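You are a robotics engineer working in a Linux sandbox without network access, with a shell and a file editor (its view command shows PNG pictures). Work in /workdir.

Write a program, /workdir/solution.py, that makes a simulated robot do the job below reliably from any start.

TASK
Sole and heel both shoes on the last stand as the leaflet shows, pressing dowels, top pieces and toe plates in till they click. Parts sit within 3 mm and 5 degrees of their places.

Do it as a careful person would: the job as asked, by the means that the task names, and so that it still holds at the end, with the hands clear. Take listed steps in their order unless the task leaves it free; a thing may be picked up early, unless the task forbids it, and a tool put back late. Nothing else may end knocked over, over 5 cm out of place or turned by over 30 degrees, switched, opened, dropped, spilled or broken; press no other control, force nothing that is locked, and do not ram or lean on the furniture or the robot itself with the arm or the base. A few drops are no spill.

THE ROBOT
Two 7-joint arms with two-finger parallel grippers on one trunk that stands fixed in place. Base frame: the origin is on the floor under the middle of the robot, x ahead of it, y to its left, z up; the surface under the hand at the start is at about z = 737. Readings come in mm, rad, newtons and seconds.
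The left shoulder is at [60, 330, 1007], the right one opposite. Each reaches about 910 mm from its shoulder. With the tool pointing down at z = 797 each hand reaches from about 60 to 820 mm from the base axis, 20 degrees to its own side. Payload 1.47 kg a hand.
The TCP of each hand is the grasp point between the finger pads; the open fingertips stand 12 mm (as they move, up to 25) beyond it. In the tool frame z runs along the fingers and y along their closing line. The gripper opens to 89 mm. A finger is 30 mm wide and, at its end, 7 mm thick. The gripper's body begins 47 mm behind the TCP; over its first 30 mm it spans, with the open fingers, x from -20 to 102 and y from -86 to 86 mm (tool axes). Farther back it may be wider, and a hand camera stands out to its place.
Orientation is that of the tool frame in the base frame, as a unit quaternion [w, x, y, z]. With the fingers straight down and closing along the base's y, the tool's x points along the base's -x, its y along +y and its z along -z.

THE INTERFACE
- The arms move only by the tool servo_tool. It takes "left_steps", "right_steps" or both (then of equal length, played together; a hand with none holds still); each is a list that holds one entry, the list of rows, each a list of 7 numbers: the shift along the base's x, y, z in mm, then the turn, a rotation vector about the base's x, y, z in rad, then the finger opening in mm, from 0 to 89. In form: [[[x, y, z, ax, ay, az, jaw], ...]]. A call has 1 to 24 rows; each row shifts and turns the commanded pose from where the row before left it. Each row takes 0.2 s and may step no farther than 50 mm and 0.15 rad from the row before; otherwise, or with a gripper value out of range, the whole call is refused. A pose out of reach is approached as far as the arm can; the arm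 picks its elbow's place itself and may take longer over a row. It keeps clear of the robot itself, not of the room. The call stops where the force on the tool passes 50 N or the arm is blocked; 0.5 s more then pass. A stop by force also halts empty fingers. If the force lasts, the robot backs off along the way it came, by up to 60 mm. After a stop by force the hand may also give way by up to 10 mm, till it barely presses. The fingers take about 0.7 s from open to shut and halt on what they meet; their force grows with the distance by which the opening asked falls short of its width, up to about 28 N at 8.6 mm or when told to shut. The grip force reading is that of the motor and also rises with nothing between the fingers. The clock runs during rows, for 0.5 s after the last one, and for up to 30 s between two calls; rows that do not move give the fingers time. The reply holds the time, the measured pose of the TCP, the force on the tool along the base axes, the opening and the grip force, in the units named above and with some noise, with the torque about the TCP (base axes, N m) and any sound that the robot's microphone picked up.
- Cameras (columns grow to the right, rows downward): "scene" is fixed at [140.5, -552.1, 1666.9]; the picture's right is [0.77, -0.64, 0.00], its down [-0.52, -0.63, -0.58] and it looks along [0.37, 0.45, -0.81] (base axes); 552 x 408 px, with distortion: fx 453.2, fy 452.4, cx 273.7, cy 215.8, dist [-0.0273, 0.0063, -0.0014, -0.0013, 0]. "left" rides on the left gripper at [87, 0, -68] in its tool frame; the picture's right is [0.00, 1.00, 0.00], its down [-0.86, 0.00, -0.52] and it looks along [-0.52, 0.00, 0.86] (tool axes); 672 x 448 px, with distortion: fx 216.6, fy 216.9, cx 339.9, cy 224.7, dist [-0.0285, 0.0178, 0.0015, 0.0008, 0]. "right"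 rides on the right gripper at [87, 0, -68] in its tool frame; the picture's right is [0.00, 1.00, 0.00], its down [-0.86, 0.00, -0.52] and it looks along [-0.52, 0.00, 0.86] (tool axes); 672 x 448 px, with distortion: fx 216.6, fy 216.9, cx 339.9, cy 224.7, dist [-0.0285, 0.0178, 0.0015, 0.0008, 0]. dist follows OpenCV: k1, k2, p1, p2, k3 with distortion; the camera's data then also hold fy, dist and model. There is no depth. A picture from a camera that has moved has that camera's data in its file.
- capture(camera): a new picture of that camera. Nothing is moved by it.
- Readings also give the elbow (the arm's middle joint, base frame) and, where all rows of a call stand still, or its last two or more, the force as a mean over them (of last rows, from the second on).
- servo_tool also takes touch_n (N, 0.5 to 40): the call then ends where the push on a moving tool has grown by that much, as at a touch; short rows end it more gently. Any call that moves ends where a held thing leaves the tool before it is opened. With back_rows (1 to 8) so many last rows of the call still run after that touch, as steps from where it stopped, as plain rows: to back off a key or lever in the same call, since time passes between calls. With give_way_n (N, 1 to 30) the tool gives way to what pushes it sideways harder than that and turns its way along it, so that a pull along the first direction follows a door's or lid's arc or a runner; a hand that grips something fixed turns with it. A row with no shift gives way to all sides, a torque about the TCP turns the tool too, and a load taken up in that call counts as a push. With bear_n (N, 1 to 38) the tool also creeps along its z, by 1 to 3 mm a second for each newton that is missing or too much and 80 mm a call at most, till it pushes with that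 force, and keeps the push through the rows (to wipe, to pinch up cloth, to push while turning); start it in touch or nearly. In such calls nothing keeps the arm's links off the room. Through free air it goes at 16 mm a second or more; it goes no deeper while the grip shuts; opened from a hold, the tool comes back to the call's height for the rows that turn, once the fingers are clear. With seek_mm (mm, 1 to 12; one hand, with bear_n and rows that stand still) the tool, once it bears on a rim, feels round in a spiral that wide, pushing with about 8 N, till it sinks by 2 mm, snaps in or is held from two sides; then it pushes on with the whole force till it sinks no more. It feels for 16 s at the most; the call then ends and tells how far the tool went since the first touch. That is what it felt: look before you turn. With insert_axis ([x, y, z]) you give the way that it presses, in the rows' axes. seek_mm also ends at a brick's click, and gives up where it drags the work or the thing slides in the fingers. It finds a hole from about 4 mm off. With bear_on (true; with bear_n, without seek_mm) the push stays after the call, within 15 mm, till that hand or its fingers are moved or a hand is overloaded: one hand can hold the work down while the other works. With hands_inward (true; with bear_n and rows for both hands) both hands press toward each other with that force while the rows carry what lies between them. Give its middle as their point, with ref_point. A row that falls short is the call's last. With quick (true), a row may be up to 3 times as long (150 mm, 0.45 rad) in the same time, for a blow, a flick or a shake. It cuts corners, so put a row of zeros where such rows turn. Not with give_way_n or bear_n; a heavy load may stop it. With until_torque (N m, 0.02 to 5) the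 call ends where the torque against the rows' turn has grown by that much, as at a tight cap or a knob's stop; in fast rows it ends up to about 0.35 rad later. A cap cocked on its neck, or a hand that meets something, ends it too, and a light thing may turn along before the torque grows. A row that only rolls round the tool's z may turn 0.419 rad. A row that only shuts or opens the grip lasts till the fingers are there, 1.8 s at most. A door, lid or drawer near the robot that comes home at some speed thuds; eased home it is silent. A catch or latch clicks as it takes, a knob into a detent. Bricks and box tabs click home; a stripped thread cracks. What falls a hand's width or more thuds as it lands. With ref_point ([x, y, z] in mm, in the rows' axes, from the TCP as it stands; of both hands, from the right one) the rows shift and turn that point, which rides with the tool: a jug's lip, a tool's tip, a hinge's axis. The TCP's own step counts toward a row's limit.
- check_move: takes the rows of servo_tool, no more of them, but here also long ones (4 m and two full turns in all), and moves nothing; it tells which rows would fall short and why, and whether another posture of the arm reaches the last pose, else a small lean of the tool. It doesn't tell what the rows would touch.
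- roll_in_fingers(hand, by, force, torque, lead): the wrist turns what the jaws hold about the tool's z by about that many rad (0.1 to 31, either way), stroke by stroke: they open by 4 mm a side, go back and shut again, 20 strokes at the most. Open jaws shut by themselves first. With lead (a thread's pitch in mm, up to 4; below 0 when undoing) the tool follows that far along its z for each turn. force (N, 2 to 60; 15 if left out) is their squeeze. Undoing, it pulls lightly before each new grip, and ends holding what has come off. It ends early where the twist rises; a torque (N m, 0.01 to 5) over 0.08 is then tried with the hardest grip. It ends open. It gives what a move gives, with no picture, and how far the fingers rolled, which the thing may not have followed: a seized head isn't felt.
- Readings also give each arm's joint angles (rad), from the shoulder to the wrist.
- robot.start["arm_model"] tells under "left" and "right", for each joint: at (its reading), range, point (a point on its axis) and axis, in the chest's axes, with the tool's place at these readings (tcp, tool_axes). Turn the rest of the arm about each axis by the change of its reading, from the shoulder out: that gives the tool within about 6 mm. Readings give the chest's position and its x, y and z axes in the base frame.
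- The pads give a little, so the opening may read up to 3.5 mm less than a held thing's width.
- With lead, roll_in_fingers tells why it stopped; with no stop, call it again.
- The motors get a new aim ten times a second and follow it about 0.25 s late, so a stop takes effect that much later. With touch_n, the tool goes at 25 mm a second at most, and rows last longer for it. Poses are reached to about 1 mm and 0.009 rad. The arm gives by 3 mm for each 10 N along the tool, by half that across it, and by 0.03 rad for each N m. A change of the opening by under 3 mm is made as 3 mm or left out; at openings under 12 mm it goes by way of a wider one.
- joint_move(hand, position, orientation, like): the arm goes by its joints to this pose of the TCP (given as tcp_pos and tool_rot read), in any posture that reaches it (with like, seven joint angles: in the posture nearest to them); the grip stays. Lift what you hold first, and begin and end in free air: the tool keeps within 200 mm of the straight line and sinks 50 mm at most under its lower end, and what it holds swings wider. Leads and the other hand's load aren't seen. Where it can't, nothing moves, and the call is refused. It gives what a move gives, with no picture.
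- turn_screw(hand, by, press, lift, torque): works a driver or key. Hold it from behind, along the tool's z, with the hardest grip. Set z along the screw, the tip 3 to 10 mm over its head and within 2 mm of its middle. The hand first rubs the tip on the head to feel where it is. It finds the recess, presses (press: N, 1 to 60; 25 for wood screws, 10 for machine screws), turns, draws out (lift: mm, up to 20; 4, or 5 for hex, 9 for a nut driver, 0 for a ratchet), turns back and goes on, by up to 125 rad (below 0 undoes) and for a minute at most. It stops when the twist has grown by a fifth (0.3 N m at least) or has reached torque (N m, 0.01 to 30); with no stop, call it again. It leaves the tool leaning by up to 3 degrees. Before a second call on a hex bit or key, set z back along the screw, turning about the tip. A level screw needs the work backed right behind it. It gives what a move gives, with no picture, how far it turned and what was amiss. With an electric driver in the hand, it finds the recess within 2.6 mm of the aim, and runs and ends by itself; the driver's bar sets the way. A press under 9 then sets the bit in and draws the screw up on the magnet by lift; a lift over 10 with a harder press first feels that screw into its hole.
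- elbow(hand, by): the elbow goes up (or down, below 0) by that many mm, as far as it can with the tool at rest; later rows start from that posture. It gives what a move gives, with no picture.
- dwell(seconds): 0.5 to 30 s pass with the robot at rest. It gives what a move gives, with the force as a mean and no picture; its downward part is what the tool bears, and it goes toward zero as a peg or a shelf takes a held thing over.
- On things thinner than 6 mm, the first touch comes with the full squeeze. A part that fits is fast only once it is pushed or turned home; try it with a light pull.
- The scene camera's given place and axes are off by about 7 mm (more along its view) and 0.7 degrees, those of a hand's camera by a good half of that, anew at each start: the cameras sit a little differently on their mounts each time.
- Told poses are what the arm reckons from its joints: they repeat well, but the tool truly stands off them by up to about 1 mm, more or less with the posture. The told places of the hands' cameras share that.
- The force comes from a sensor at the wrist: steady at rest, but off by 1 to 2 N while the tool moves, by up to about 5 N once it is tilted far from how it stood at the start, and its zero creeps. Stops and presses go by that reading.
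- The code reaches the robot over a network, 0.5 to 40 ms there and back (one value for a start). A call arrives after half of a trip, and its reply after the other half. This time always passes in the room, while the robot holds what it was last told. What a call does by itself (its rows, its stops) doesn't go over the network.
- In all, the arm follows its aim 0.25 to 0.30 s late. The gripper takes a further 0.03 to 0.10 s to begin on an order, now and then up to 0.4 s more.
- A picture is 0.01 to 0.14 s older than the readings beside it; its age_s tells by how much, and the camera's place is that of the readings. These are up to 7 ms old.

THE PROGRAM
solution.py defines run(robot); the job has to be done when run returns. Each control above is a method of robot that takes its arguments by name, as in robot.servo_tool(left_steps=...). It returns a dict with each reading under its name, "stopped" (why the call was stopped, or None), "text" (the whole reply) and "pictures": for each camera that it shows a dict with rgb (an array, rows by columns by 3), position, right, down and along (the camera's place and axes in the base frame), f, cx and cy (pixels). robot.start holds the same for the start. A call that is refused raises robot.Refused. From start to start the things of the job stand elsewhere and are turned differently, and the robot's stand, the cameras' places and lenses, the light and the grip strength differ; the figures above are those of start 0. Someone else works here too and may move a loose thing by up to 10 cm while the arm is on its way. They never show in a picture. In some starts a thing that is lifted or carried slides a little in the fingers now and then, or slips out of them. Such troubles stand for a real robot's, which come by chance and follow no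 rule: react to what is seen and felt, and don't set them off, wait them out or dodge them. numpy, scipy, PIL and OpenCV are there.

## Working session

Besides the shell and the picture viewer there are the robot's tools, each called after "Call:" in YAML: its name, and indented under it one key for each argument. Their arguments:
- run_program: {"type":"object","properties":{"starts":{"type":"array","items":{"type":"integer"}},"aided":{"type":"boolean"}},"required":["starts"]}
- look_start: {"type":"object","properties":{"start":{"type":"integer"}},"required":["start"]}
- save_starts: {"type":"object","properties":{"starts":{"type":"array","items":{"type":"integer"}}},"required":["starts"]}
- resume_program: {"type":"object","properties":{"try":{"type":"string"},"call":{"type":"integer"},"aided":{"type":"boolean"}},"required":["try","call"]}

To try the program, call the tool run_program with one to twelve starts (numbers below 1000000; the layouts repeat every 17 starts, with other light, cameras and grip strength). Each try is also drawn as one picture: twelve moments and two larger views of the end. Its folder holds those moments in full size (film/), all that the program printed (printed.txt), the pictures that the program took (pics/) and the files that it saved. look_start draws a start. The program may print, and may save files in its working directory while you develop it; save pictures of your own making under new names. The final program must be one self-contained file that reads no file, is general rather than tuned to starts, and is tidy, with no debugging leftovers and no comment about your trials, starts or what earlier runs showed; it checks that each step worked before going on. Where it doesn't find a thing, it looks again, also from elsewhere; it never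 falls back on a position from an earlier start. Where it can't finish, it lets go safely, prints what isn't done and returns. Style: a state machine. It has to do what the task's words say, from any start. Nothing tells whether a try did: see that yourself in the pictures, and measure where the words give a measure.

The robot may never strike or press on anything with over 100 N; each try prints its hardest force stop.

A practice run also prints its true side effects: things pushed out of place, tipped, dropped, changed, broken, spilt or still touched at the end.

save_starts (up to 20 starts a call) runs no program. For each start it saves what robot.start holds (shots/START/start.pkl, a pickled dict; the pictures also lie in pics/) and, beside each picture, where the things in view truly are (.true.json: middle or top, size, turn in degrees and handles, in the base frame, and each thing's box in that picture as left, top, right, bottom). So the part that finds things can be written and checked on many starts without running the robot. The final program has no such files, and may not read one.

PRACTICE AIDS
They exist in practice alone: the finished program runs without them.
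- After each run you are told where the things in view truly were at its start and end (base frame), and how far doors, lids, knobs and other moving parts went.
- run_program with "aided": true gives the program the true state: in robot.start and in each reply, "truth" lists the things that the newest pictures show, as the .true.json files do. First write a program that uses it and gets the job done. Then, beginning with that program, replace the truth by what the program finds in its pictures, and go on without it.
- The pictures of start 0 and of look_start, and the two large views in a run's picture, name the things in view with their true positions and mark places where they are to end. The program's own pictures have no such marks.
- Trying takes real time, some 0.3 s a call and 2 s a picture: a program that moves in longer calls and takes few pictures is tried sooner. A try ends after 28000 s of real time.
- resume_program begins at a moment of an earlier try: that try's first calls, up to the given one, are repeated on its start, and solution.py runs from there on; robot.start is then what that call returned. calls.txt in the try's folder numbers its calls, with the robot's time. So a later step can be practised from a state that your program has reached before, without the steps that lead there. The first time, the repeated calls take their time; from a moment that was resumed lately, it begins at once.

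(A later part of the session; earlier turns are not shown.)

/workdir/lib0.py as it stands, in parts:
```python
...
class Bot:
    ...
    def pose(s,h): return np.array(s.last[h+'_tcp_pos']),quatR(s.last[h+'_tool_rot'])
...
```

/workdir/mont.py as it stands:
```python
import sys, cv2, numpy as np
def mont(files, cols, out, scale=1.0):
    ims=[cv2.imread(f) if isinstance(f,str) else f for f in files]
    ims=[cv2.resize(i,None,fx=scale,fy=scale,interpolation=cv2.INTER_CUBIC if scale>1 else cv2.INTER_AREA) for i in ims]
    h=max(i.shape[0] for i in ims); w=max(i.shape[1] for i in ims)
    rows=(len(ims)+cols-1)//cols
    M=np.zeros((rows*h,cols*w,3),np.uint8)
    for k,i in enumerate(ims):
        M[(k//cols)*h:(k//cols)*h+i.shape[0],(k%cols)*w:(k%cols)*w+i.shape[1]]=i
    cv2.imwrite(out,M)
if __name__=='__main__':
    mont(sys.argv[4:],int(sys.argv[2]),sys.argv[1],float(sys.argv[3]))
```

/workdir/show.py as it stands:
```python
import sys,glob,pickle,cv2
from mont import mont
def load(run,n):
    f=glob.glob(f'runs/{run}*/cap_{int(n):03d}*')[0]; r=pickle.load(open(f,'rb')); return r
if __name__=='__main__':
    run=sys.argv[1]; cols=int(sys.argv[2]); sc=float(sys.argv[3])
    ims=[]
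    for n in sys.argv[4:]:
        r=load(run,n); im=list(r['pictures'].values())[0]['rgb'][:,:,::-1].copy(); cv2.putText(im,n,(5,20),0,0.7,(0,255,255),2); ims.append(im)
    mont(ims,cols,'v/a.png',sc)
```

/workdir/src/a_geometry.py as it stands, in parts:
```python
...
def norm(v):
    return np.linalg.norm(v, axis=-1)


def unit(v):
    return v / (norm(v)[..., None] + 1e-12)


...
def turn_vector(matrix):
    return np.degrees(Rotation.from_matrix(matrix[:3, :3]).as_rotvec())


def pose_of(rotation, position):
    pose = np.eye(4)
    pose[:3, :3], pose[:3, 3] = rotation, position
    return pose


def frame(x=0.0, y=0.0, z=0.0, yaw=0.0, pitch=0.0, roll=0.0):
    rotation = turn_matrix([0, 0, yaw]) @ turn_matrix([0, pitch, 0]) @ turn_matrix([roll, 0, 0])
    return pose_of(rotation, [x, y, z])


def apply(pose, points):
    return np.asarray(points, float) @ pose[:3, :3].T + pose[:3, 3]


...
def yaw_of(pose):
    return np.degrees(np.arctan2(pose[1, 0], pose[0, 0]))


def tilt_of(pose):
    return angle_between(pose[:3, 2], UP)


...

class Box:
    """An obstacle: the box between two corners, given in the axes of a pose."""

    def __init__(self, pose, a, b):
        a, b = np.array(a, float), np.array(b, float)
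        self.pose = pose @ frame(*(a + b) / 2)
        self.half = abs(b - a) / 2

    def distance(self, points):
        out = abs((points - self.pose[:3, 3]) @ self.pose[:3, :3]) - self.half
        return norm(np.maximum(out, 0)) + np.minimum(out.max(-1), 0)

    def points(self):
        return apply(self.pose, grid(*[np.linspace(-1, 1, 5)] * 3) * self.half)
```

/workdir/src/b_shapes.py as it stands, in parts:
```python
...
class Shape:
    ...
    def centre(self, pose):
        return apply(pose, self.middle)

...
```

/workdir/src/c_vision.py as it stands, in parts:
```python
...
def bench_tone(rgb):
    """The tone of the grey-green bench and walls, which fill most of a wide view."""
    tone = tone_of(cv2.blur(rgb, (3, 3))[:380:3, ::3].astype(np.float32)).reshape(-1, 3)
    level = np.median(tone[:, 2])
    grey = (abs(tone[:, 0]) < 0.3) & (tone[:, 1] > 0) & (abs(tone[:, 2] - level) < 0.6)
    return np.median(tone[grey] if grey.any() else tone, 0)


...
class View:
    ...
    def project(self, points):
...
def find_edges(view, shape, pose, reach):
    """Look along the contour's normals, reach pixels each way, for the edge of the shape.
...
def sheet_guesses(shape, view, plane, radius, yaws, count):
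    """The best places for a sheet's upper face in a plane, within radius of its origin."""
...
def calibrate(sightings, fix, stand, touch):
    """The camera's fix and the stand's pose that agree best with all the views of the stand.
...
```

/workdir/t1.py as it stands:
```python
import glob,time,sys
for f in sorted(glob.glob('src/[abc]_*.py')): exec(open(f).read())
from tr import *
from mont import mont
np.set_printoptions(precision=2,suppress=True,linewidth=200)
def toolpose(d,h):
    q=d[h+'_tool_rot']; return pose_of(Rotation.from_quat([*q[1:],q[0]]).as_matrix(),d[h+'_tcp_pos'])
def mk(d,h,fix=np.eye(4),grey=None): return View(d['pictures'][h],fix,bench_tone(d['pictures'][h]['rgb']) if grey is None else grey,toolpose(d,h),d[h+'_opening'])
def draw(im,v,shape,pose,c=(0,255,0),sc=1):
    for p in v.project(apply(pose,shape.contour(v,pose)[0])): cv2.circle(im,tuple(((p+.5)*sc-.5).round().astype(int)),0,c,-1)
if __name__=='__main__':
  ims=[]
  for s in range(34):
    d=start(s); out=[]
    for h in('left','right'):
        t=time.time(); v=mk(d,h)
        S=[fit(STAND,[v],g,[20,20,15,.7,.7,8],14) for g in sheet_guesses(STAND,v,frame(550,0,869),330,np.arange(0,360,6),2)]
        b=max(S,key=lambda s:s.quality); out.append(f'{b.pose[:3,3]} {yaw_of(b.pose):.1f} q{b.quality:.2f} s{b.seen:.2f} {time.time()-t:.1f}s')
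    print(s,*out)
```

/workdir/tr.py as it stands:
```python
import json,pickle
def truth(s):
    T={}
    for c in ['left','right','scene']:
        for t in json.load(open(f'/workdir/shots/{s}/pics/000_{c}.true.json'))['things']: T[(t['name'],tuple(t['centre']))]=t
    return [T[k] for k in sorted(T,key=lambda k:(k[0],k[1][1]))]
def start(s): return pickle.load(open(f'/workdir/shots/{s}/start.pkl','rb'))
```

```bash
cd /workdir && python3 show.py 004 3 0.8 2 10 33 37 45 53 57 59 63 && ls runs/004_start0 | tr '\n' ' '; cat ex3.py
```

```text
calls.txt cap_001_right_shoe.pkl cap_002_right_shoe.pkl cap_003_right_shoe.pkl cap_004_right_shoe.pkl cap_005_right_shoe.pkl cap_006_right_shoe.pkl cap_007_right_shoe.pkl cap_008_right_shoe.pkl cap_009_right_shoe.pkl cap_010_right_shoe.pkl cap_011_right_shoe.pkl cap_012_right_shoe.pkl cap_013_right_shoe.pkl cap_014_right_shoe.pkl cap_015_right_shoe.pkl cap_016_right_shoe.pkl cap_017_left_shoe.pkl cap_018_left_shoe.pkl cap_019_left_shoe.pkl cap_020_left_shoe.pkl cap_021_left_shoe.pkl cap_022_left_shoe.pkl cap_023_left_shoe.pkl cap_024_left_shoe.pkl cap_025_left_shoe.pkl cap_026_left_shoe.pkl cap_027_left_shoe.pkl cap_028_left_shoe.pkl cap_029_left_shoe.pkl cap_030_left_shoe.pkl cap_031_left_shoe.pkl cap_032_left_shoe.pkl cap_033_right_sole.pkl cap_034_right_sole.pkl cap_035_right_sole.pkl cap_036_right_sole.pkl cap_037_right_lift.pkl cap_038_right_lift.pkl cap_039_right_lift.pkl cap_040_right_lift.pkl cap_041_right_pale.pkl cap_042_right_pale.pkl cap_043_right_pale.pkl cap_044_right_pale.pkl cap_045_right_cork.pkl cap_046_right_cork.pkl cap_047_right_cork.pkl cap_048_right_cork.pkl cap_049_right_top.pkl cap_050_right_top.pkl cap_051_right_top.pkl cap_052_right_top.pkl cap_053_right_shank.pkl cap_054_right_shank.pkl cap_055_right_shank.pkl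 cap_056_right_shank.pkl cap_057_right_dowel.pkl cap_058_right_dowel.pkl cap_059_right_dowel.pkl cap_060_right_dowel.pkl cap_061_right_dowelside.pkl cap_062_right_shankside.pkl cap_063_right_toe.pkl cap_064_right_toe.pkl cap_065_right_toe.pkl cap_066_right_toe.pkl cap_067_right_toe.pkl cap_068_right_toe.pkl cap_069_right_touch.pkl cap_070_right_touch.pkl cap_071_right_touch.pkl cap_072_right_touch.pkl cap_073_right_touch.pkl cap_074_right_touch.pkl film film.png pics printed.txt solution.py def run(robot):
    b=Bot(robot)
    b.move('left',[400,330,1050],Rz(90)@DOWN)
    for h,sg,ys in (('right',-1,-25),('left',1,90)):
        b.move(h,[500,ys,1020],DOWN)
        for a,xs in ((0,(410,500,580)),(90,(580,500,410)),(180,(410,490,560)),(270,(560,490,410))):
            for x in xs:
                b.look(h,[x,ys,875],150,Rz(sg*a)@DOWN,'shoe')
        b.look(h,[490,ys,875],230,Rz(sg*270)@Ry(25)@DOWN,'shoe')
        b.look(h,[490,ys,875],230,Rz(sg*270)@Ry(-35)@DOWN,'shoe')
        b.look(h,[490,ys,875],230,Rz(sg*180)@Ry(25)@DOWN,'shoe')
        b.look(h,[490,ys,875],230,Rz(sg*90)@Ry(25)@DOWN,'shoe')
        b.move(h,[450,sg*300,1020],Rz(sg*90)@DOWN)
    h='right'
    for name,t in (('sole',(459,-141,765)),('lift',(352,-235,758)),('pale',(552,-246,758)),('cork',(451,-328,757)),('top',(347,-323,760)),('shank',(380,-387,757)),('dowel',(495,-391,780))):
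        for R in (Rz(-90)@DOWN,Rz(-180)@DOWN,Rz(-180)@Ry(25)@DOWN,Rz(-270)@DOWN):
            b.look(h,t,240 if name=='sole' else 160,R,name)
        b.move(h,b.pose(h)[0]+[0,0,30],Rz(-180)@DOWN)
    b.move(h,[500,-400,880],Rz(-270)@DOWN)
    b.look(h,(495,-391,780),170,Rz(-270)@Ry(-35)@DOWN,'dowelside')
    b.look(h,(380,-387,757),170,Rz(-270)@Ry(-35)@DOWN,'shankside')
    b.move(h,[500,-400,880],Rz(-270)@DOWN)
    for a in (-300,-250): b.look(h,(605,-420,742),135,Rz(a)@DOWN,'toe')
    b.look(h,(605,-420,742),160,Rz(-300)@Ry(-30)@DOWN,'toe')
    b.move(h,[560,-400,880],Rz(-180)@DOWN)
    for a in (-120,-70,-30): b.look(h,(605,-420,742),135,Rz(a)@DOWN,'toe')
    b.move(h,[450,-400,880],Rz(-120)@DOWN)
    b.move(h,[400,-470,800],Rz(-180)@DOWN,jaw=0)
    Z=[0]*6
    for rows in ([Z],[Z]*4,[[0.5,0,0,0,0,0]],[[0.5,0,0,0,0,0]],[[0.5,0,0,0,0,0]],[[0.5,0,0,0,0,0]],[[-0.5,0,0,0,0,0]],[[-0.5,0,0,0,0,0]],[[0,0.3,0,0,0,0]],[[0,0.3,0,0,0,0]],[[0,0,-0.3,0,0,0]],[[0,0,-3,0,0,0]],[[0,0,3,0,0,0]],[[0,0,0,0,0,0.005]],[[0,0,0,0.005,0,0]],[[0,0,-10,0,0,0]],[[0,0,10,0,0,0]],[Z]):
        b.raw(h,rows)
    for j in (0,15,40,54,64,89):
        b.move(h,[400,-470,775],Rz(-180)@DOWN,jaw=j,hold=3)
        b.raw(h,[[0,0,-1.5,0,0,0]]*24,touch_n=3)
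        b.raw(h,[Z]*3)
        b.cap(h,'touch')
        b.raw(h,[[0,0,20,0,0,0]])
```

View /workdir/v/a.png

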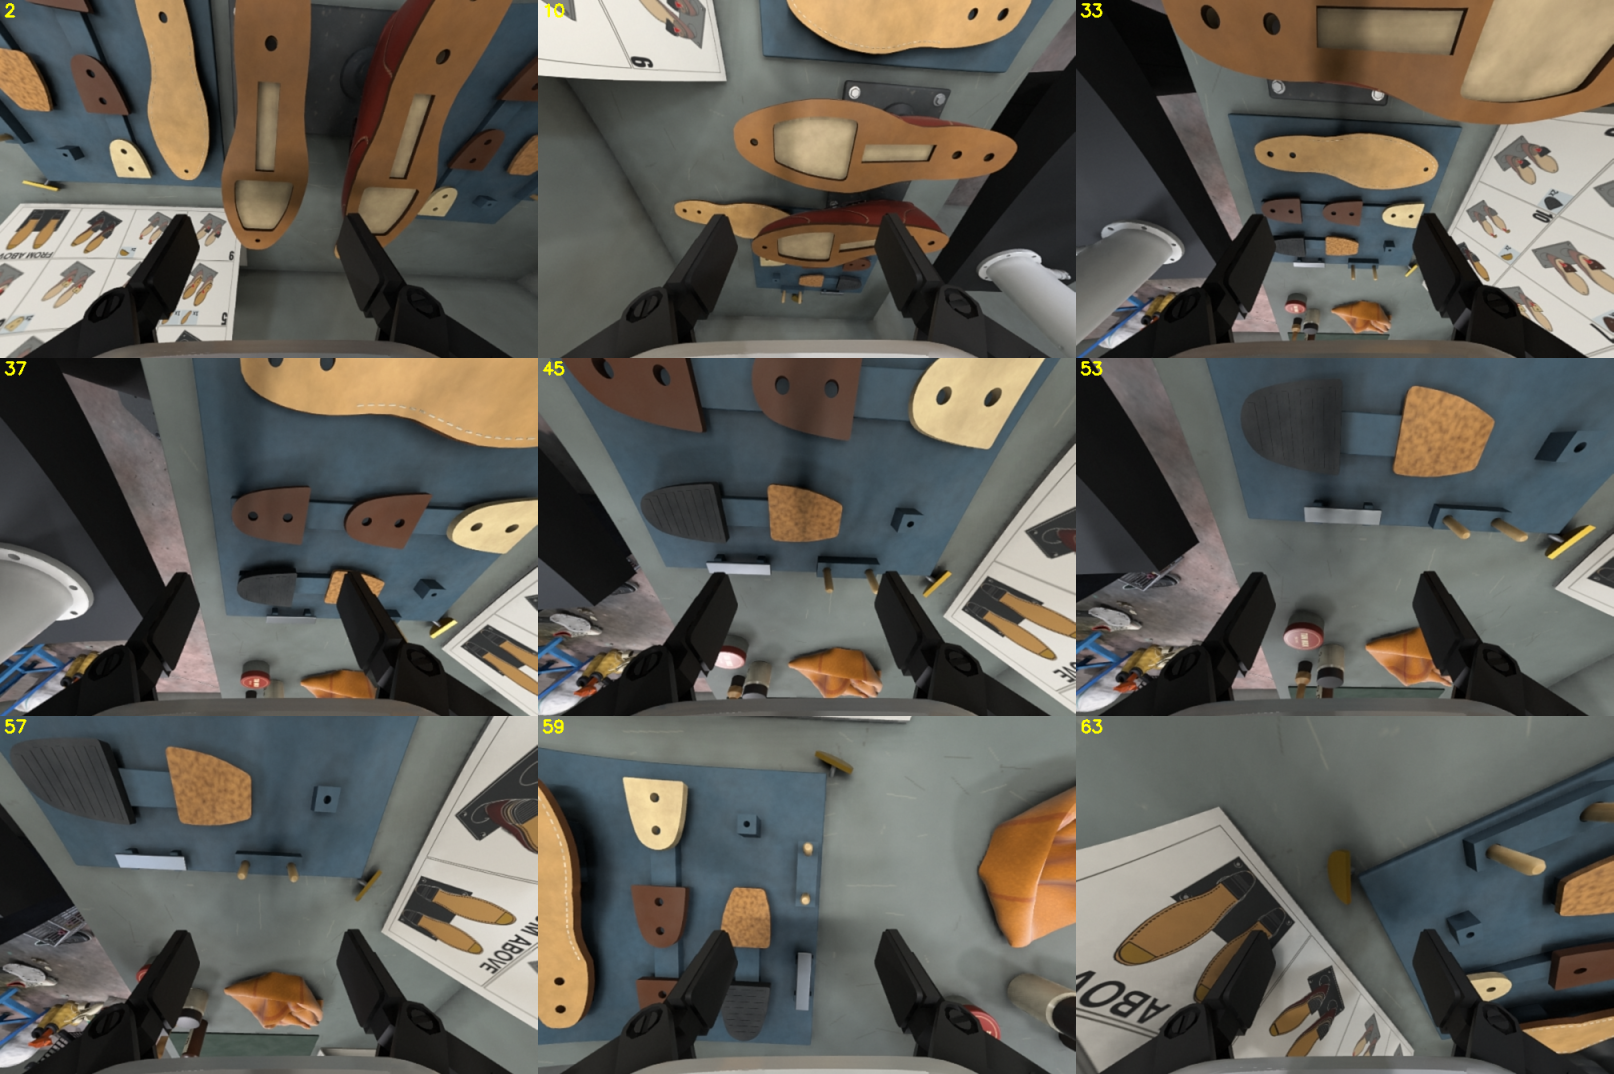

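```bash
cd /workdir && cat > t2.py <<'EOF'
from t1 import *
from show import load
d0=start(0)
def cal(h,ns,touch=None):
    grey=bench_tone(d0['pictures'][h]['rgb'])
    v=mk(d0,h)
    S=[fit(STAND,[v],g,[20,20,15,.7,.7,8],14) for g in sheet_guesses(STAND,v,frame(550,0,869),330,np.arange(0,360,6),2)]
    b=max(S,key=lambda s:s.quality)
    stand=frame(*b.pose[:3,3],yaw_of(b.pose)); fix=np.eye(4); sg=[(v,b.pose)]
    t=time.time()
    for n in ns:
        v=mk(load('004',n),h,fix,grey)
        s=fit(STAND,[v],stand,[15,15,15,1,1,3],14)
        s=fit(STAND,[v],s.pose,[15,15,15,1,1,3],3)
        sg.append((v,s.pose)); print(n,f'{s.quality:.2f} {s.seen:.2f}',s.pose[:3,3],end=' | ')
    fix,stand=calibrate(sg,fix,stand,touch)
    print('\n  ->',h,fix[:3,3],turn_vector(fix),stand[:3,3],round(yaw_of(stand),2),round(time.time()-t,2))
    return fix,stand,grey
if __name__=='__main__':
  for h,o in (('right',0),('left',16)):
    for ns in ([2,5,8,11],[2,5,8,11,13,14,15,16],[5,8,15,16],list(range(1,17))):
        for touch in (None,861.8):
            cal(h,[n+o for n in ns],touch)
EOF
python3 t2.py | grep -A0 -- '->'; python3 t2.py | sed -n '15p;31p'
```

```text
  -> right [2.21 4.94 2.62] [-0.2   0.23  0.45] [397.45  40.74 863.96] -4.14 0.35
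--
  -> right [2.2  3.83 4.47] [-0.2   0.23  0.45] [397.44  40.74 861.8 ] -4.14 0.29
--
  -> right [2.19 3.45 5.07] [-0.18  0.28  0.38] [397.27  40.67 861.4 ] -4.07 0.62
--
  -> right [2.19 3.63 4.76] [-0.17  0.28  0.38] [397.26  40.65 861.76] -4.07 0.59
--
  -> right [2.24 3.78 5.05] [-0.09  0.28  0.48] [397.39  40.78 861.59] -4.16 0.28
--
  -> right [2.25 3.86 4.86] [-0.09  0.28  0.48] [397.39  40.78 861.79] -4.16 0.28
--
  -> right [2.23 3.55 4.92] [-0.18  0.29  0.31] [397.15  40.51 861.36] -3.99 1.53
--
  -> right [2.23 3.75 4.58] [-0.17  0.29  0.31] [397.14  40.49 861.75] -3.99 1.44
--
  -> left [ 2.38 -1.19 -0.7 ] [-0.29  0.27  0.07] [397.29  40.41 871.41] -3.9 0.29
--
  -> left [ 2.4  -6.14  7.52] [-0.29  0.27  0.07] [397.31  40.42 861.8 ] -3.91 0.29
--
  -> left [ 2.64 -6.27  7.54] [-0.3   0.2   0.24] [397.13  40.66 861.71] -4.07 0.6
--
  -> left [ 2.64 -6.23  7.47] [-0.3   0.2   0.24] [397.12  40.67 861.79] -4.07 0.62
--
  -> left [ 2.66 -5.97  7.44] [-0.18  0.2   0.2 ] [397.13  40.54 861.82] -4.04 0.28
--
  -> left [ 2.66 -5.97  7.45] [-0.18  0.2   0.2 ] [397.13  40.54 861.8 ] -4.04 0.29
--
  -> left [ 2.57 -6.27  7.47] [-0.28  0.2   0.23] [397.16  40.66 861.74] -4.07 1.53
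--
  -> left [ 2.57 -6.24  7.42] [-0.28  0.2   0.23] [397.16  40.66 861.79] -4.07 1.47
1 0.94 0.80 [390.76  37.14 862.73] | 2 0.96 0.80 [390.65  37.01 863.6 ] | 3 0.96 0.60 [390.49  36.82 864.06] | 4 0.97 0.59 [393.16  46.14 865.  ] | 5 0.96 0.61 [394.03  46.29 864.74] | 6 0.95 0.57 [393.38  46.29 864.13] | 7 0.92 0.46 [402.73  43.29 863.95] | 8 0.89 0.78 [402.85  43.29 864.24] | 9 0.94 0.86 [402.7   43.22 864.03] | 10 0.95 0.89 [399.8   34.11 862.62] | 11 0.96 0.83 [399.96  34.22 862.91] | 12 0.96 0.85 [400.33  34.56 863.69] | 13 0.92 0.86 [400.22  35.75 865.34] | 14 0.95 1.00 [400.94  34.22 859.48] | 15 0.91 0.95 [401.29  43.95 867.04] | 16 0.93 1.00 [392.91  44.56 867.78] | 
17 0.94 0.76 [398.04  37.59 871.29] | 18 0.96 0.83 [397.77  37.49 872.05] | 19 0.92 0.61 [398.07  37.11 872.54] | 20 0.96 0.60 [400.25  41.28 870.73] | 21 0.97 0.61 [400.27  41.36 870.93] | 22 0.97 0.56 [400.08  41.75 871.48] | 23 0.93 0.47 [396.44  43.9  870.87] | 24 0.93 0.73 [396.38  43.72 870.72] | 25 0.93 0.83 [396.32  43.73 870.54] | 26 0.93 0.89 [393.91  39.76 871.78] | 27 0.95 0.82 [393.94  40.18 871.31] | 28 0.96 0.82 [394.03  39.73 870.62] | 29 0.90 0.86 [393.75  36.15 869.75] | 30 0.85 1.00 [393.18  46.28 869.65] | 31 0.89 0.93 [392.67  44.1  869.21] | 32 0.92 1.00 [400.78  44.73 869.99] | 
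```

```bash
cd /workdir && cat > t3.py <<'EOF'
from t2 import *
fix,stand,grey=cal('right',[2,5,8,11,13,14,15,16],861.8)
bench=737.3
ims=[]
for name,shape,ns in (('sole',SOLES['right'],range(33,37)),('dark',DARK_LIFT,range(37,41)),('pale',PALE_LIFT,range(41,45)),('cork',CORKS['right'],range(45,49)),('corkL',CORKS['left'],range(45,49)),('top',TOP_PIECE,range(49,53)),('shank',SHANK,range(53,57))):
    for n in ns:
        v=mk(load('004',n),'right',fix,grey); t=time.time()
        z=bench+RAIL_HEIGHT+shape.thick+(7.5 if name=='sole' else 0)
        G=sheet_guesses(shape,v,frame(450,-260,z),250,np.arange(0,360,12),3)
        S=sorted([fit(shape,[v],g,[10,10,1,1,1,15],5) for g in G],key=lambda s:-s.quality)
        print(name,n,' | '.join(f'{shape.centre(s.pose)} {yaw_of(s.pose):.1f} t{tilt_of(s.pose):.1f} q{s.quality:.2f} s{s.seen:.2f}' for s in S),f'{time.time()-t:.2f}s')
EOF
python3 t3.py
```

```text
2 0.96 0.80 [390.65  37.01 863.6 ] | 5 0.96 0.61 [394.03  46.29 864.74] | 8 0.89 0.78 [402.85  43.29 864.24] | 11 0.96 0.83 [399.96  34.22 862.91] | 13 0.92 0.86 [400.22  35.75 865.34] | 14 0.95 1.00 [400.94  34.22 859.48] | 15 0.91 0.95 [401.29  43.95 867.04] | 16 0.93 1.00 [392.91  44.56 867.78] | 
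  -> right [2.19 3.63 4.76] [-0.17  0.28  0.38] [397.26  40.65 861.76] -4.07 0.61
sole 33 [ 455.3  -139.69  764.88] -6.2 t0.5 q0.40 s1.00 | [ 480.59 -148.11  765.54] -8.6 t0.6 q0.30 s1.00 | [ 468.97 -143.42  765.32] -10.7 t0.2 q0.24 s1.00 0.05s
sole 34 [ 459.01 -141.01  766.32] -3.4 t0.2 q0.98 s1.00 | [ 454.23 -139.98  762.92] -2.7 t0.5 q0.74 s1.00 | [ 470.49 -139.42  766.3 ] -1.8 t0.8 q0.36 s1.00 0.05s
sole 35 [ 458.63 -140.83  766.46] -3.4 t0.1 q0.99 s1.00 | [ 458.61 -140.83  766.47] -3.4 t0.1 q0.99 s1.00 | [ 470.74 -139.28  766.29] -1.8 t0.1 q0.36 s1.00 0.05s
sole 36 [ 458.8  -141.17  766.24] -3.4 t0.1 q0.99 s1.00 | [ 458.77 -141.12  766.14] -3.4 t0.2 q0.99 s1.00 | [ 467.28 -143.46  764.51] -0.9 t0.4 q0.32 s1.00 0.05s
dark 37 [ 352.26 -234.95  759.26] -3.6 t0.5 q0.98 s1.00 | [ 452.36 -241.01  759.16] -3.6 t0.1 q0.97 s1.00 | [ 461.27 -249.34  758.65] 94.9 t0.2 q0.35 s1.00 0.07s
dark 38 [ 352.31 -234.96  759.52] -3.6 t0.1 q0.97 s1.00 | [ 360.42 -242.7   757.86] 94.5 t0.4 q0.32 s1.00 | [ 361.19 -228.12  758.39] -101.6 t0.0 q0.32 s1.00 0.07s
dark 39 [ 352.18 -234.93  759.79] -3.5 t0.1 q0.97 s1.00 | [ 452.05 -241.05  759.33] -3.6 t0.0 q0.95 s0.51 | [ 361.51 -228.11  758.19] -101.8 t0.1 q0.32 s1.00 0.07s
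dark 40 [ 452.39 -241.03  759.18] -3.4 t0.1 q0.97 s1.00 | [ 352.46 -234.96  759.33] -3.5 t0.4 q0.96 s1.00 | [ 360.81 -242.91  758.61] 94.7 t0.4 q0.35 s1.00 0.07s
pale 41 [ 551.65 -247.04  759.5 ] -3.5 t0.4 q0.98 s1.00 | [ 560.56 -255.44  758.33] 95.1 t0.2 q0.42 s1.00 | [ 561.6  -241.22  757.95] -102.1 t0.1 q0.40 s1.00 0.07s
pale 42 [ 551.93 -246.84  759.75] -3.5 t0.1 q0.98 s1.00 | [ 560.06 -254.71  758.38] 94.8 t0.2 q0.38 s1.00 | [ 561.28 -240.4   757.75] -102.4 t0.3 q0.36 s1.00 0.07s
pale 43 [ 551.73 -246.79  759.68] -3.5 t0.1 q0.98 s1.00 | [ 561.33 -240.07  758.29] -101.5 t0.1 q0.38 s1.00 | [ 560.48 -254.73  758.61] 95.1 t0.0 q0.38 s1.00 0.07s
pale 44 [ 551.95 -246.59  759.96] -3.4 t0.3 q0.89 s1.00 | [ 560.7  -253.75  758.35] 94.6 t0.6 q0.40 s1.00 | [ 561.6  -240.74  758.02] -101.4 t0.3 q0.39 s1.00 0.07s
cork 45 [ 449.97 -327.8   757.85] -3.4 t0.2 q0.94 s1.00 | [ 449.25 -338.51  757.86] 176.3 t0.2 q0.43 s1.00 | [ 438.83 -331.77  757.19] -165.9 t0.4 q0.40 s1.00 0.07s
cork 46 [ 449.81 -327.75  757.61] -3.4 t0.3 q0.97 s1.00 | [ 434.47 -331.03  757.27] -168.9 t0.1 q0.41 s1.00 | [ 447.   -339.19  757.19] -127.4 t0.1 q0.30 s1.00 0.06s
cork 47 [ 449.23 -327.75  757.35] -3.5 t0.2 q0.97 s1.00 | [ 372.17 -136.    757.6 ] -177.8 t0.4 q0.58 s1.00 | [ 438.3  -331.26  756.9 ] -166.5 t0.1 q0.39 s1.00 0.07s
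cork 48 [ 449.64 -327.99  757.58] -3.6 t0.1 q0.97 s1.00 | [ 448.87 -340.23  757.59] 176.5 t0.2 q0.46 s1.00 | [ 438.16 -328.02  757.49] 160.5 t0.4 q0.42 s1.00 0.07s
corkL 45 [ 449.92 -331.22  757.44] -11.1 t0.8 q0.67 s1.00 | [ 433.29 -327.84  757.4 ] -178.5 t0.2 q0.36 s1.00 | [ 446.73 -319.21  757.5 ] 107.7 t0.5 q0.35 s1.00 0.07s
corkL 46 [ 449.69 -331.03  757.36] -11.7 t0.9 q0.71 s1.00 | [ 457.99 -330.28  756.77] -6.5 t0.7 q0.47 s1.00 | [ 446.85 -318.23  757.29] 112.4 t0.2 q0.32 s1.00 0.06s
corkL 47 [ 449.46 -331.08  756.97] -12.0 t0.3 q0.70 s1.00 | [ 435.1  -327.45  757.81] -177.3 t0.0 q0.36 s1.00 | [ 446.24 -318.68  757.21] 107.7 t0.1 q0.33 s1.00 0.07s
corkL 48 [ 449.72 -331.11  757.12] -11.8 t0.6 q0.69 s1.00 | [ 446.52 -319.69  757.05] 108.4 t0.2 q0.33 s1.00 | [ 435.19 -327.16  757.57] 178.4 t0.3 q0.25 s1.00 0.07s
top 49 [ 346.46 -322.99  759.72] -3.6 t0.5 q0.95 s1.00 | [ 354.76 -331.11  759.82] 94.7 t0.2 q0.44 s1.00 | [ 355.5  -315.36  760.16] -102.0 t0.4 q0.43 s1.00 0.07s
top 50 [ 346.37 -322.75  759.78] -3.5 t0.2 q0.90 s1.00 | [ 355.76 -315.75  759.35] -102.0 t0.4 q0.43 s1.00 | [ 354.75 -330.95  759.68] 94.9 t0.2 q0.40 s1.00 0.07s
top 51 [ 345.97 -322.84  759.81] -3.4 t0.4 q0.90 s1.00 | [ 355.4  -315.86  759.44] -102.2 t0.0 q0.41 s1.00 | [ 354.45 -331.23  759.92] 95.9 t0.2 q0.36 s1.00 0.07s
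top 52 [ 346.05 -324.63  760.76] -3.5 t2.5 q0.66 s1.00 | [ 355.87 -331.33  759.82] 96.1 t0.1 q0.33 s1.00 | [ 356.5  -318.28  759.96] -103.5 t0.2 q0.27 s1.00 0.06s
shank 53 [ 379.09 -387.4   755.9 ] -3.0 t0.4 q0.96 s1.00 | [ 344.93 -339.73  757.13] 166.5 t0.0 q0.27 s1.00 | [ 346.71 -305.74  757.17] 4.0 t0.0 q0.20 s1.00 0.06s
shank 54 [ 378.13 -387.33  756.27] -3.3 t0.1 q0.96 s1.00 | [ 390.4  -388.04  756.43] -3.3 t0.2 q0.66 s1.00 | [ 364.68 -386.54  756.52] -3.3 t0.2 q0.66 s1.00 0.06s
shank 55 [ 378.42 -386.57  755.46] -3.3 t0.1 q0.96 s1.00 | [ 390.59 -387.29  756.27] -3.4 t0.0 q0.66 s1.00 | [ 360.31 -385.54  756.33] -3.3 t0.1 q0.60 s1.00 0.06s
shank 56 [ 378.84 -386.27  755.74] -3.3 t0.1 q0.95 s1.00 | [ 365.37 -386.02  756.76] -3.2 t0.3 q0.64 s1.00 | [ 395.55 -387.78  756.73] -3.4 t0.3 q0.64 s1.00 0.06s
```

```bash
cd /workdir && cat > t4.py <<'EOF'
# multi-view fit of each model's scale, so that single-view depth is unbiased
from t2 import *
fix,stand,grey=cal('right',list(range(1,17)),861.8)
bench=737.3
for name,shape,ns,c in (('sole',SOLES['right'],range(34,37),(459,-141)),('dark',DARK_LIFT,range(37,41),(352,-235)),('pale',PALE_LIFT,range(41,45),(552,-246)),('cork',CORKS['right'],range(45,49),(451,-328)),('top',TOP_PIECE,range(49,53),(347,-323)),('shank',SHANK,range(53,57),(380,-387)),('stand',STAND,range(1,17),None)):
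    V=[mk(load('004',n),'right',fix,grey) for n in ns]
    if c:
        z=bench+RAIL_HEIGHT+shape.thick+(7.5 if name=='sole' else 0)
        g=sheet_guesses(shape,V[1],frame(*c,z),20,np.arange(0,360,12),1)[0]
        g=fit(shape,[V[1]],g,[10,10,1,1,1,15],5).pose
    else: g=stand
    singles=[fit(shape,[v],g,[5,5,5,3,3,3],2) for v in V]
    for v,s in zip(V,singles):
        p,f,nr,w,_=find_edges(v,shape,s.pose,2); off=((f-v.project(apply(s.pose,p)))*nr).sum(1)
        print('   ',shape.centre(s.pose),turn_vector(s.pose),f'q{s.quality:.2f} bias {np.average(off,weights=w):.2f}px rms {np.sqrt(np.average(off**2,weights=w)):.2f}')
    # triangulate the centre
    A=np.zeros((3,3)); b=np.zeros(3)
    for v,s in zip(V,singles):
        r=unit(shape.centre(s.pose)-v.pose[:3,3]); M=np.eye(3)-np.outer(r,r); A+=M; b+=M@v.pose[:3,3]
    P=np.linalg.solve(A,b)
    sc=[norm(P-v.pose[:3,3])/norm(shape.centre(s.pose)-v.pose[:3,3]) for v,s in zip(V,singles)]
    j=fit(shape,V,g,[5,5,5,3,3,3],2)
    print(name,'tri',P,'scale',np.round(np.array(sc)*100-100,2),'joint',shape.centre(j.pose))
EOF
python3 t4.py | tail -n +3
```

```text
    [ 458.98 -141.04  766.83] [-0.41  0.07 -3.4 ] q0.98 bias 0.01px rms 0.13
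    [ 458.48 -140.88  766.86] [-0.17 -0.02 -3.35] q0.99 bias -0.06px rms 0.11
    [ 458.7  -141.19  766.59] [-0.14 -0.03 -3.39] q0.99 bias 0.01px rms 0.09
sole tri [ 458.6  -140.95  766.01] scale [0.39 0.37 0.27] joint [ 458.79 -141.18  766.62]
    [ 352.32 -234.87  759.71] [-0.53  0.17 -3.53] q0.98 bias -0.08px rms 0.13
    [ 352.49 -235.03  760.19] [ 0.49 -0.23 -3.51] q0.97 bias -0.08px rms 0.16
    [ 352.16 -234.99  760.49] [ 0.17 -0.03 -3.46] q0.97 bias -0.20px rms 0.27
    [ 352.4  -235.06  759.82] [ 0.44  0.18 -3.39] q0.97 bias -0.13px rms 0.21
dark tri [ 352.25 -234.97  759.66] scale [0.06 0.38 0.54 0.11] joint [ 352.35 -235.09  759.93]
    [ 551.71 -246.93  760.02] [-0.36  0.28 -3.52] q0.98 bias 0.03px rms 0.10
    [ 552.11 -246.9   760.45] [ 0.15 -0.26 -3.4 ] q0.98 bias 0.02px rms 0.10
    [ 551.61 -246.85  760.42] [ 0.2   0.02 -3.38] q0.98 bias -0.01px rms 0.11
    [ 551.88 -246.77  760.62] [ 0.29 -0.05 -3.31] q0.90 bias 0.03px rms 0.36
pale tri [ 551.8  -246.8   760.24] scale [-0.17  0.21  0.12  0.22] joint [ 551.87 -246.73  760.5 ]
    [ 450.06 -327.67  758.47] [ 0.14  0.4  -3.41] q0.97 bias 0.03px rms 0.13
    [ 449.9  -327.8   758.02] [ 0.02  0.46 -3.33] q0.96 bias -0.01px rms 0.23
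    [ 449.11 -327.78  757.59] [-0.7  -0.15 -3.39] q0.97 bias -0.02px rms 0.10
    [ 449.59 -328.07  758.01] [ 0.18 -0.14 -3.5 ] q0.97 bias 0.01px rms 0.11
cork tri [ 449.61 -327.87  757.63] scale [ 0.57  0.31 -0.02  0.28] joint [ 449.63 -327.89  757.67]
    [ 346.55 -323.    759.93] [-0.55  0.95 -3.72] q0.96 bias -0.02px rms 0.15
    [ 346.36 -322.81  760.  ] [ 0.47 -0.1  -3.48] q0.89 bias -0.01px rms 0.15
    [ 345.89 -322.89  760.13] [-0.06 -0.95 -3.34] q0.90 bias 0.03px rms 0.28
    [ 346.43 -323.07  760.35] [ 0.05 -0.18 -3.46] q0.75 bias 0.06px rms 0.39
top tri [ 346.32 -322.89  760.11] scale [-0.13 -0.05 -0.02  0.19] joint [ 346.39 -322.94  760.03]
    [ 379.18 -387.9   754.94] [ 3.04  0.78 -3.34] q0.96 bias -0.26px rms 0.29
    [ 376.64 -387.34  752.53] [ 0.13  2.78 -3.29] q0.96 bias -0.27px rms 0.30
    [ 378.39 -386.61  754.34] [-0.51  0.54 -3.23] q0.96 bias -0.67px rms 0.68
    [ 378.98 -385.48  754.13] [-1.13  0.4  -3.07] q0.96 bias -0.16px rms 0.25
shank tri [ 378.83 -386.96  757.3 ] scale [-1.63 -3.26 -1.88 -2.21] joint [ 378.76 -386.68  757.02]
    [498.56  33.31 866.71] [-0.01  0.08 -3.98] q0.94 bias 0.03px rms 0.32
    [498.47  33.38 866.97] [-0.07  0.23 -3.94] q0.96 bias -0.05px rms 0.27
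    [498.33  33.26 867.05] [-0.03  0.34 -3.98] q0.96 bias -0.02px rms 0.27
    [498.2   33.41 866.64] [-0.29  0.31 -4.01] q0.97 bias -0.03px rms 0.23
    [498.95  33.34 866.98] [-0.12  0.29 -4.01] q0.96 bias -0.02px rms 0.32
    [498.35  33.48 867.45] [ 0.15  0.01 -3.84] q0.95 bias 0.04px rms 0.31
    [498.51  33.02 867.04] [-0.03  0.07 -4.01] q0.92 bias -0.13px rms 0.33
    [498.64  33.22 867.24] [-0.07  0.3  -3.99] q0.90 bias 0.05px rms 0.35
    [498.5   33.27 867.05] [-0.06  0.4  -4.01] q0.95 bias 0.01px rms 0.28
    [498.42  33.45 867.22] [-0.08  0.26 -3.93] q0.95 bias 0.02px rms 0.27
    [498.55  33.32 867.34] [-0.05  0.09 -3.98] q0.97 bias 0.01px rms 0.22
    [498.96  33.44 867.63] [-0.03  0.03 -4.04] q0.98 bias 0.02px rms 0.23
    [498.58  33.97 867.21] [ 0.02  0.1  -4.  ] q0.93 bias 0.05px rms 0.32
    [498.8   32.86 867.97] [-0.04  0.02 -4.07] q0.95 bias 0.07px rms 0.38
    [498.34  33.68 867.92] [-0.06  0.2  -4.01] q0.92 bias 0.06px rms 0.36
    [498.47  33.09 868.21] [-0.09  0.09 -3.94] q0.93 bias 0.04px rms 0.29
stand tri [498.57  33.39 867.28] scale [-0.16 -0.14 -0.13 -0.45 -0.2   0.16 -0.03  0.04 -0.09 -0.06  0.05  0.02 -0.08  0.28  0.23  0.41] joint [498.55  33.33 867.56]
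```

```bash
cd /workdir && python3 - <<'EOF'
import re
a=open('src/a_geometry.py').read()
i=a.index('class Box:')
a=a[:i]+'''def box(pose, a, b):
    """The box between two corners, given in the axes of a pose: its own pose and half sizes."""
    a, b = np.array(a, float), np.array(b, float)
    return pose_of(pose[:3, :3], apply(pose, (a + b) / 2)), abs(b - a) / 2


class Obstacles:
    """Boxes that the hand keeps clear of and that the camera can't see through."""

    def __init__(self, boxes):
        poses, halves = map(np.array, zip(*boxes))
        self.turns, self.middles, self.halves = poses[:, :3, :3], poses[:, None, :3, 3], halves[:, None]

    def distance(self, points):
        out = abs((points - self.middles) @ self.turns) - self.halves
        return (norm(np.maximum(out, 0)) + np.minimum(out.max(-1), 0)).min(0)

    def hide(self, eye, points):
        """Which of the points are hidden from the eye."""
        start = (eye - self.middles) @ self.turns
        way = (points - eye) @ self.turns + 1e-9
        middle, half = -start / way, np.maximum(self.halves - 2, 0.1) / abs(way)
        enters, leaves = (middle - half).max(-1), (middle + half).min(-1)
        return ((enters < leaves) & (enters < 1) & (leaves > 0)).any(0)


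'''
open('src/a_geometry.py','w').write(a)
EOF
python3 show.py 004 2 1.2 34 35 61 62
```

```text
(no output)
```

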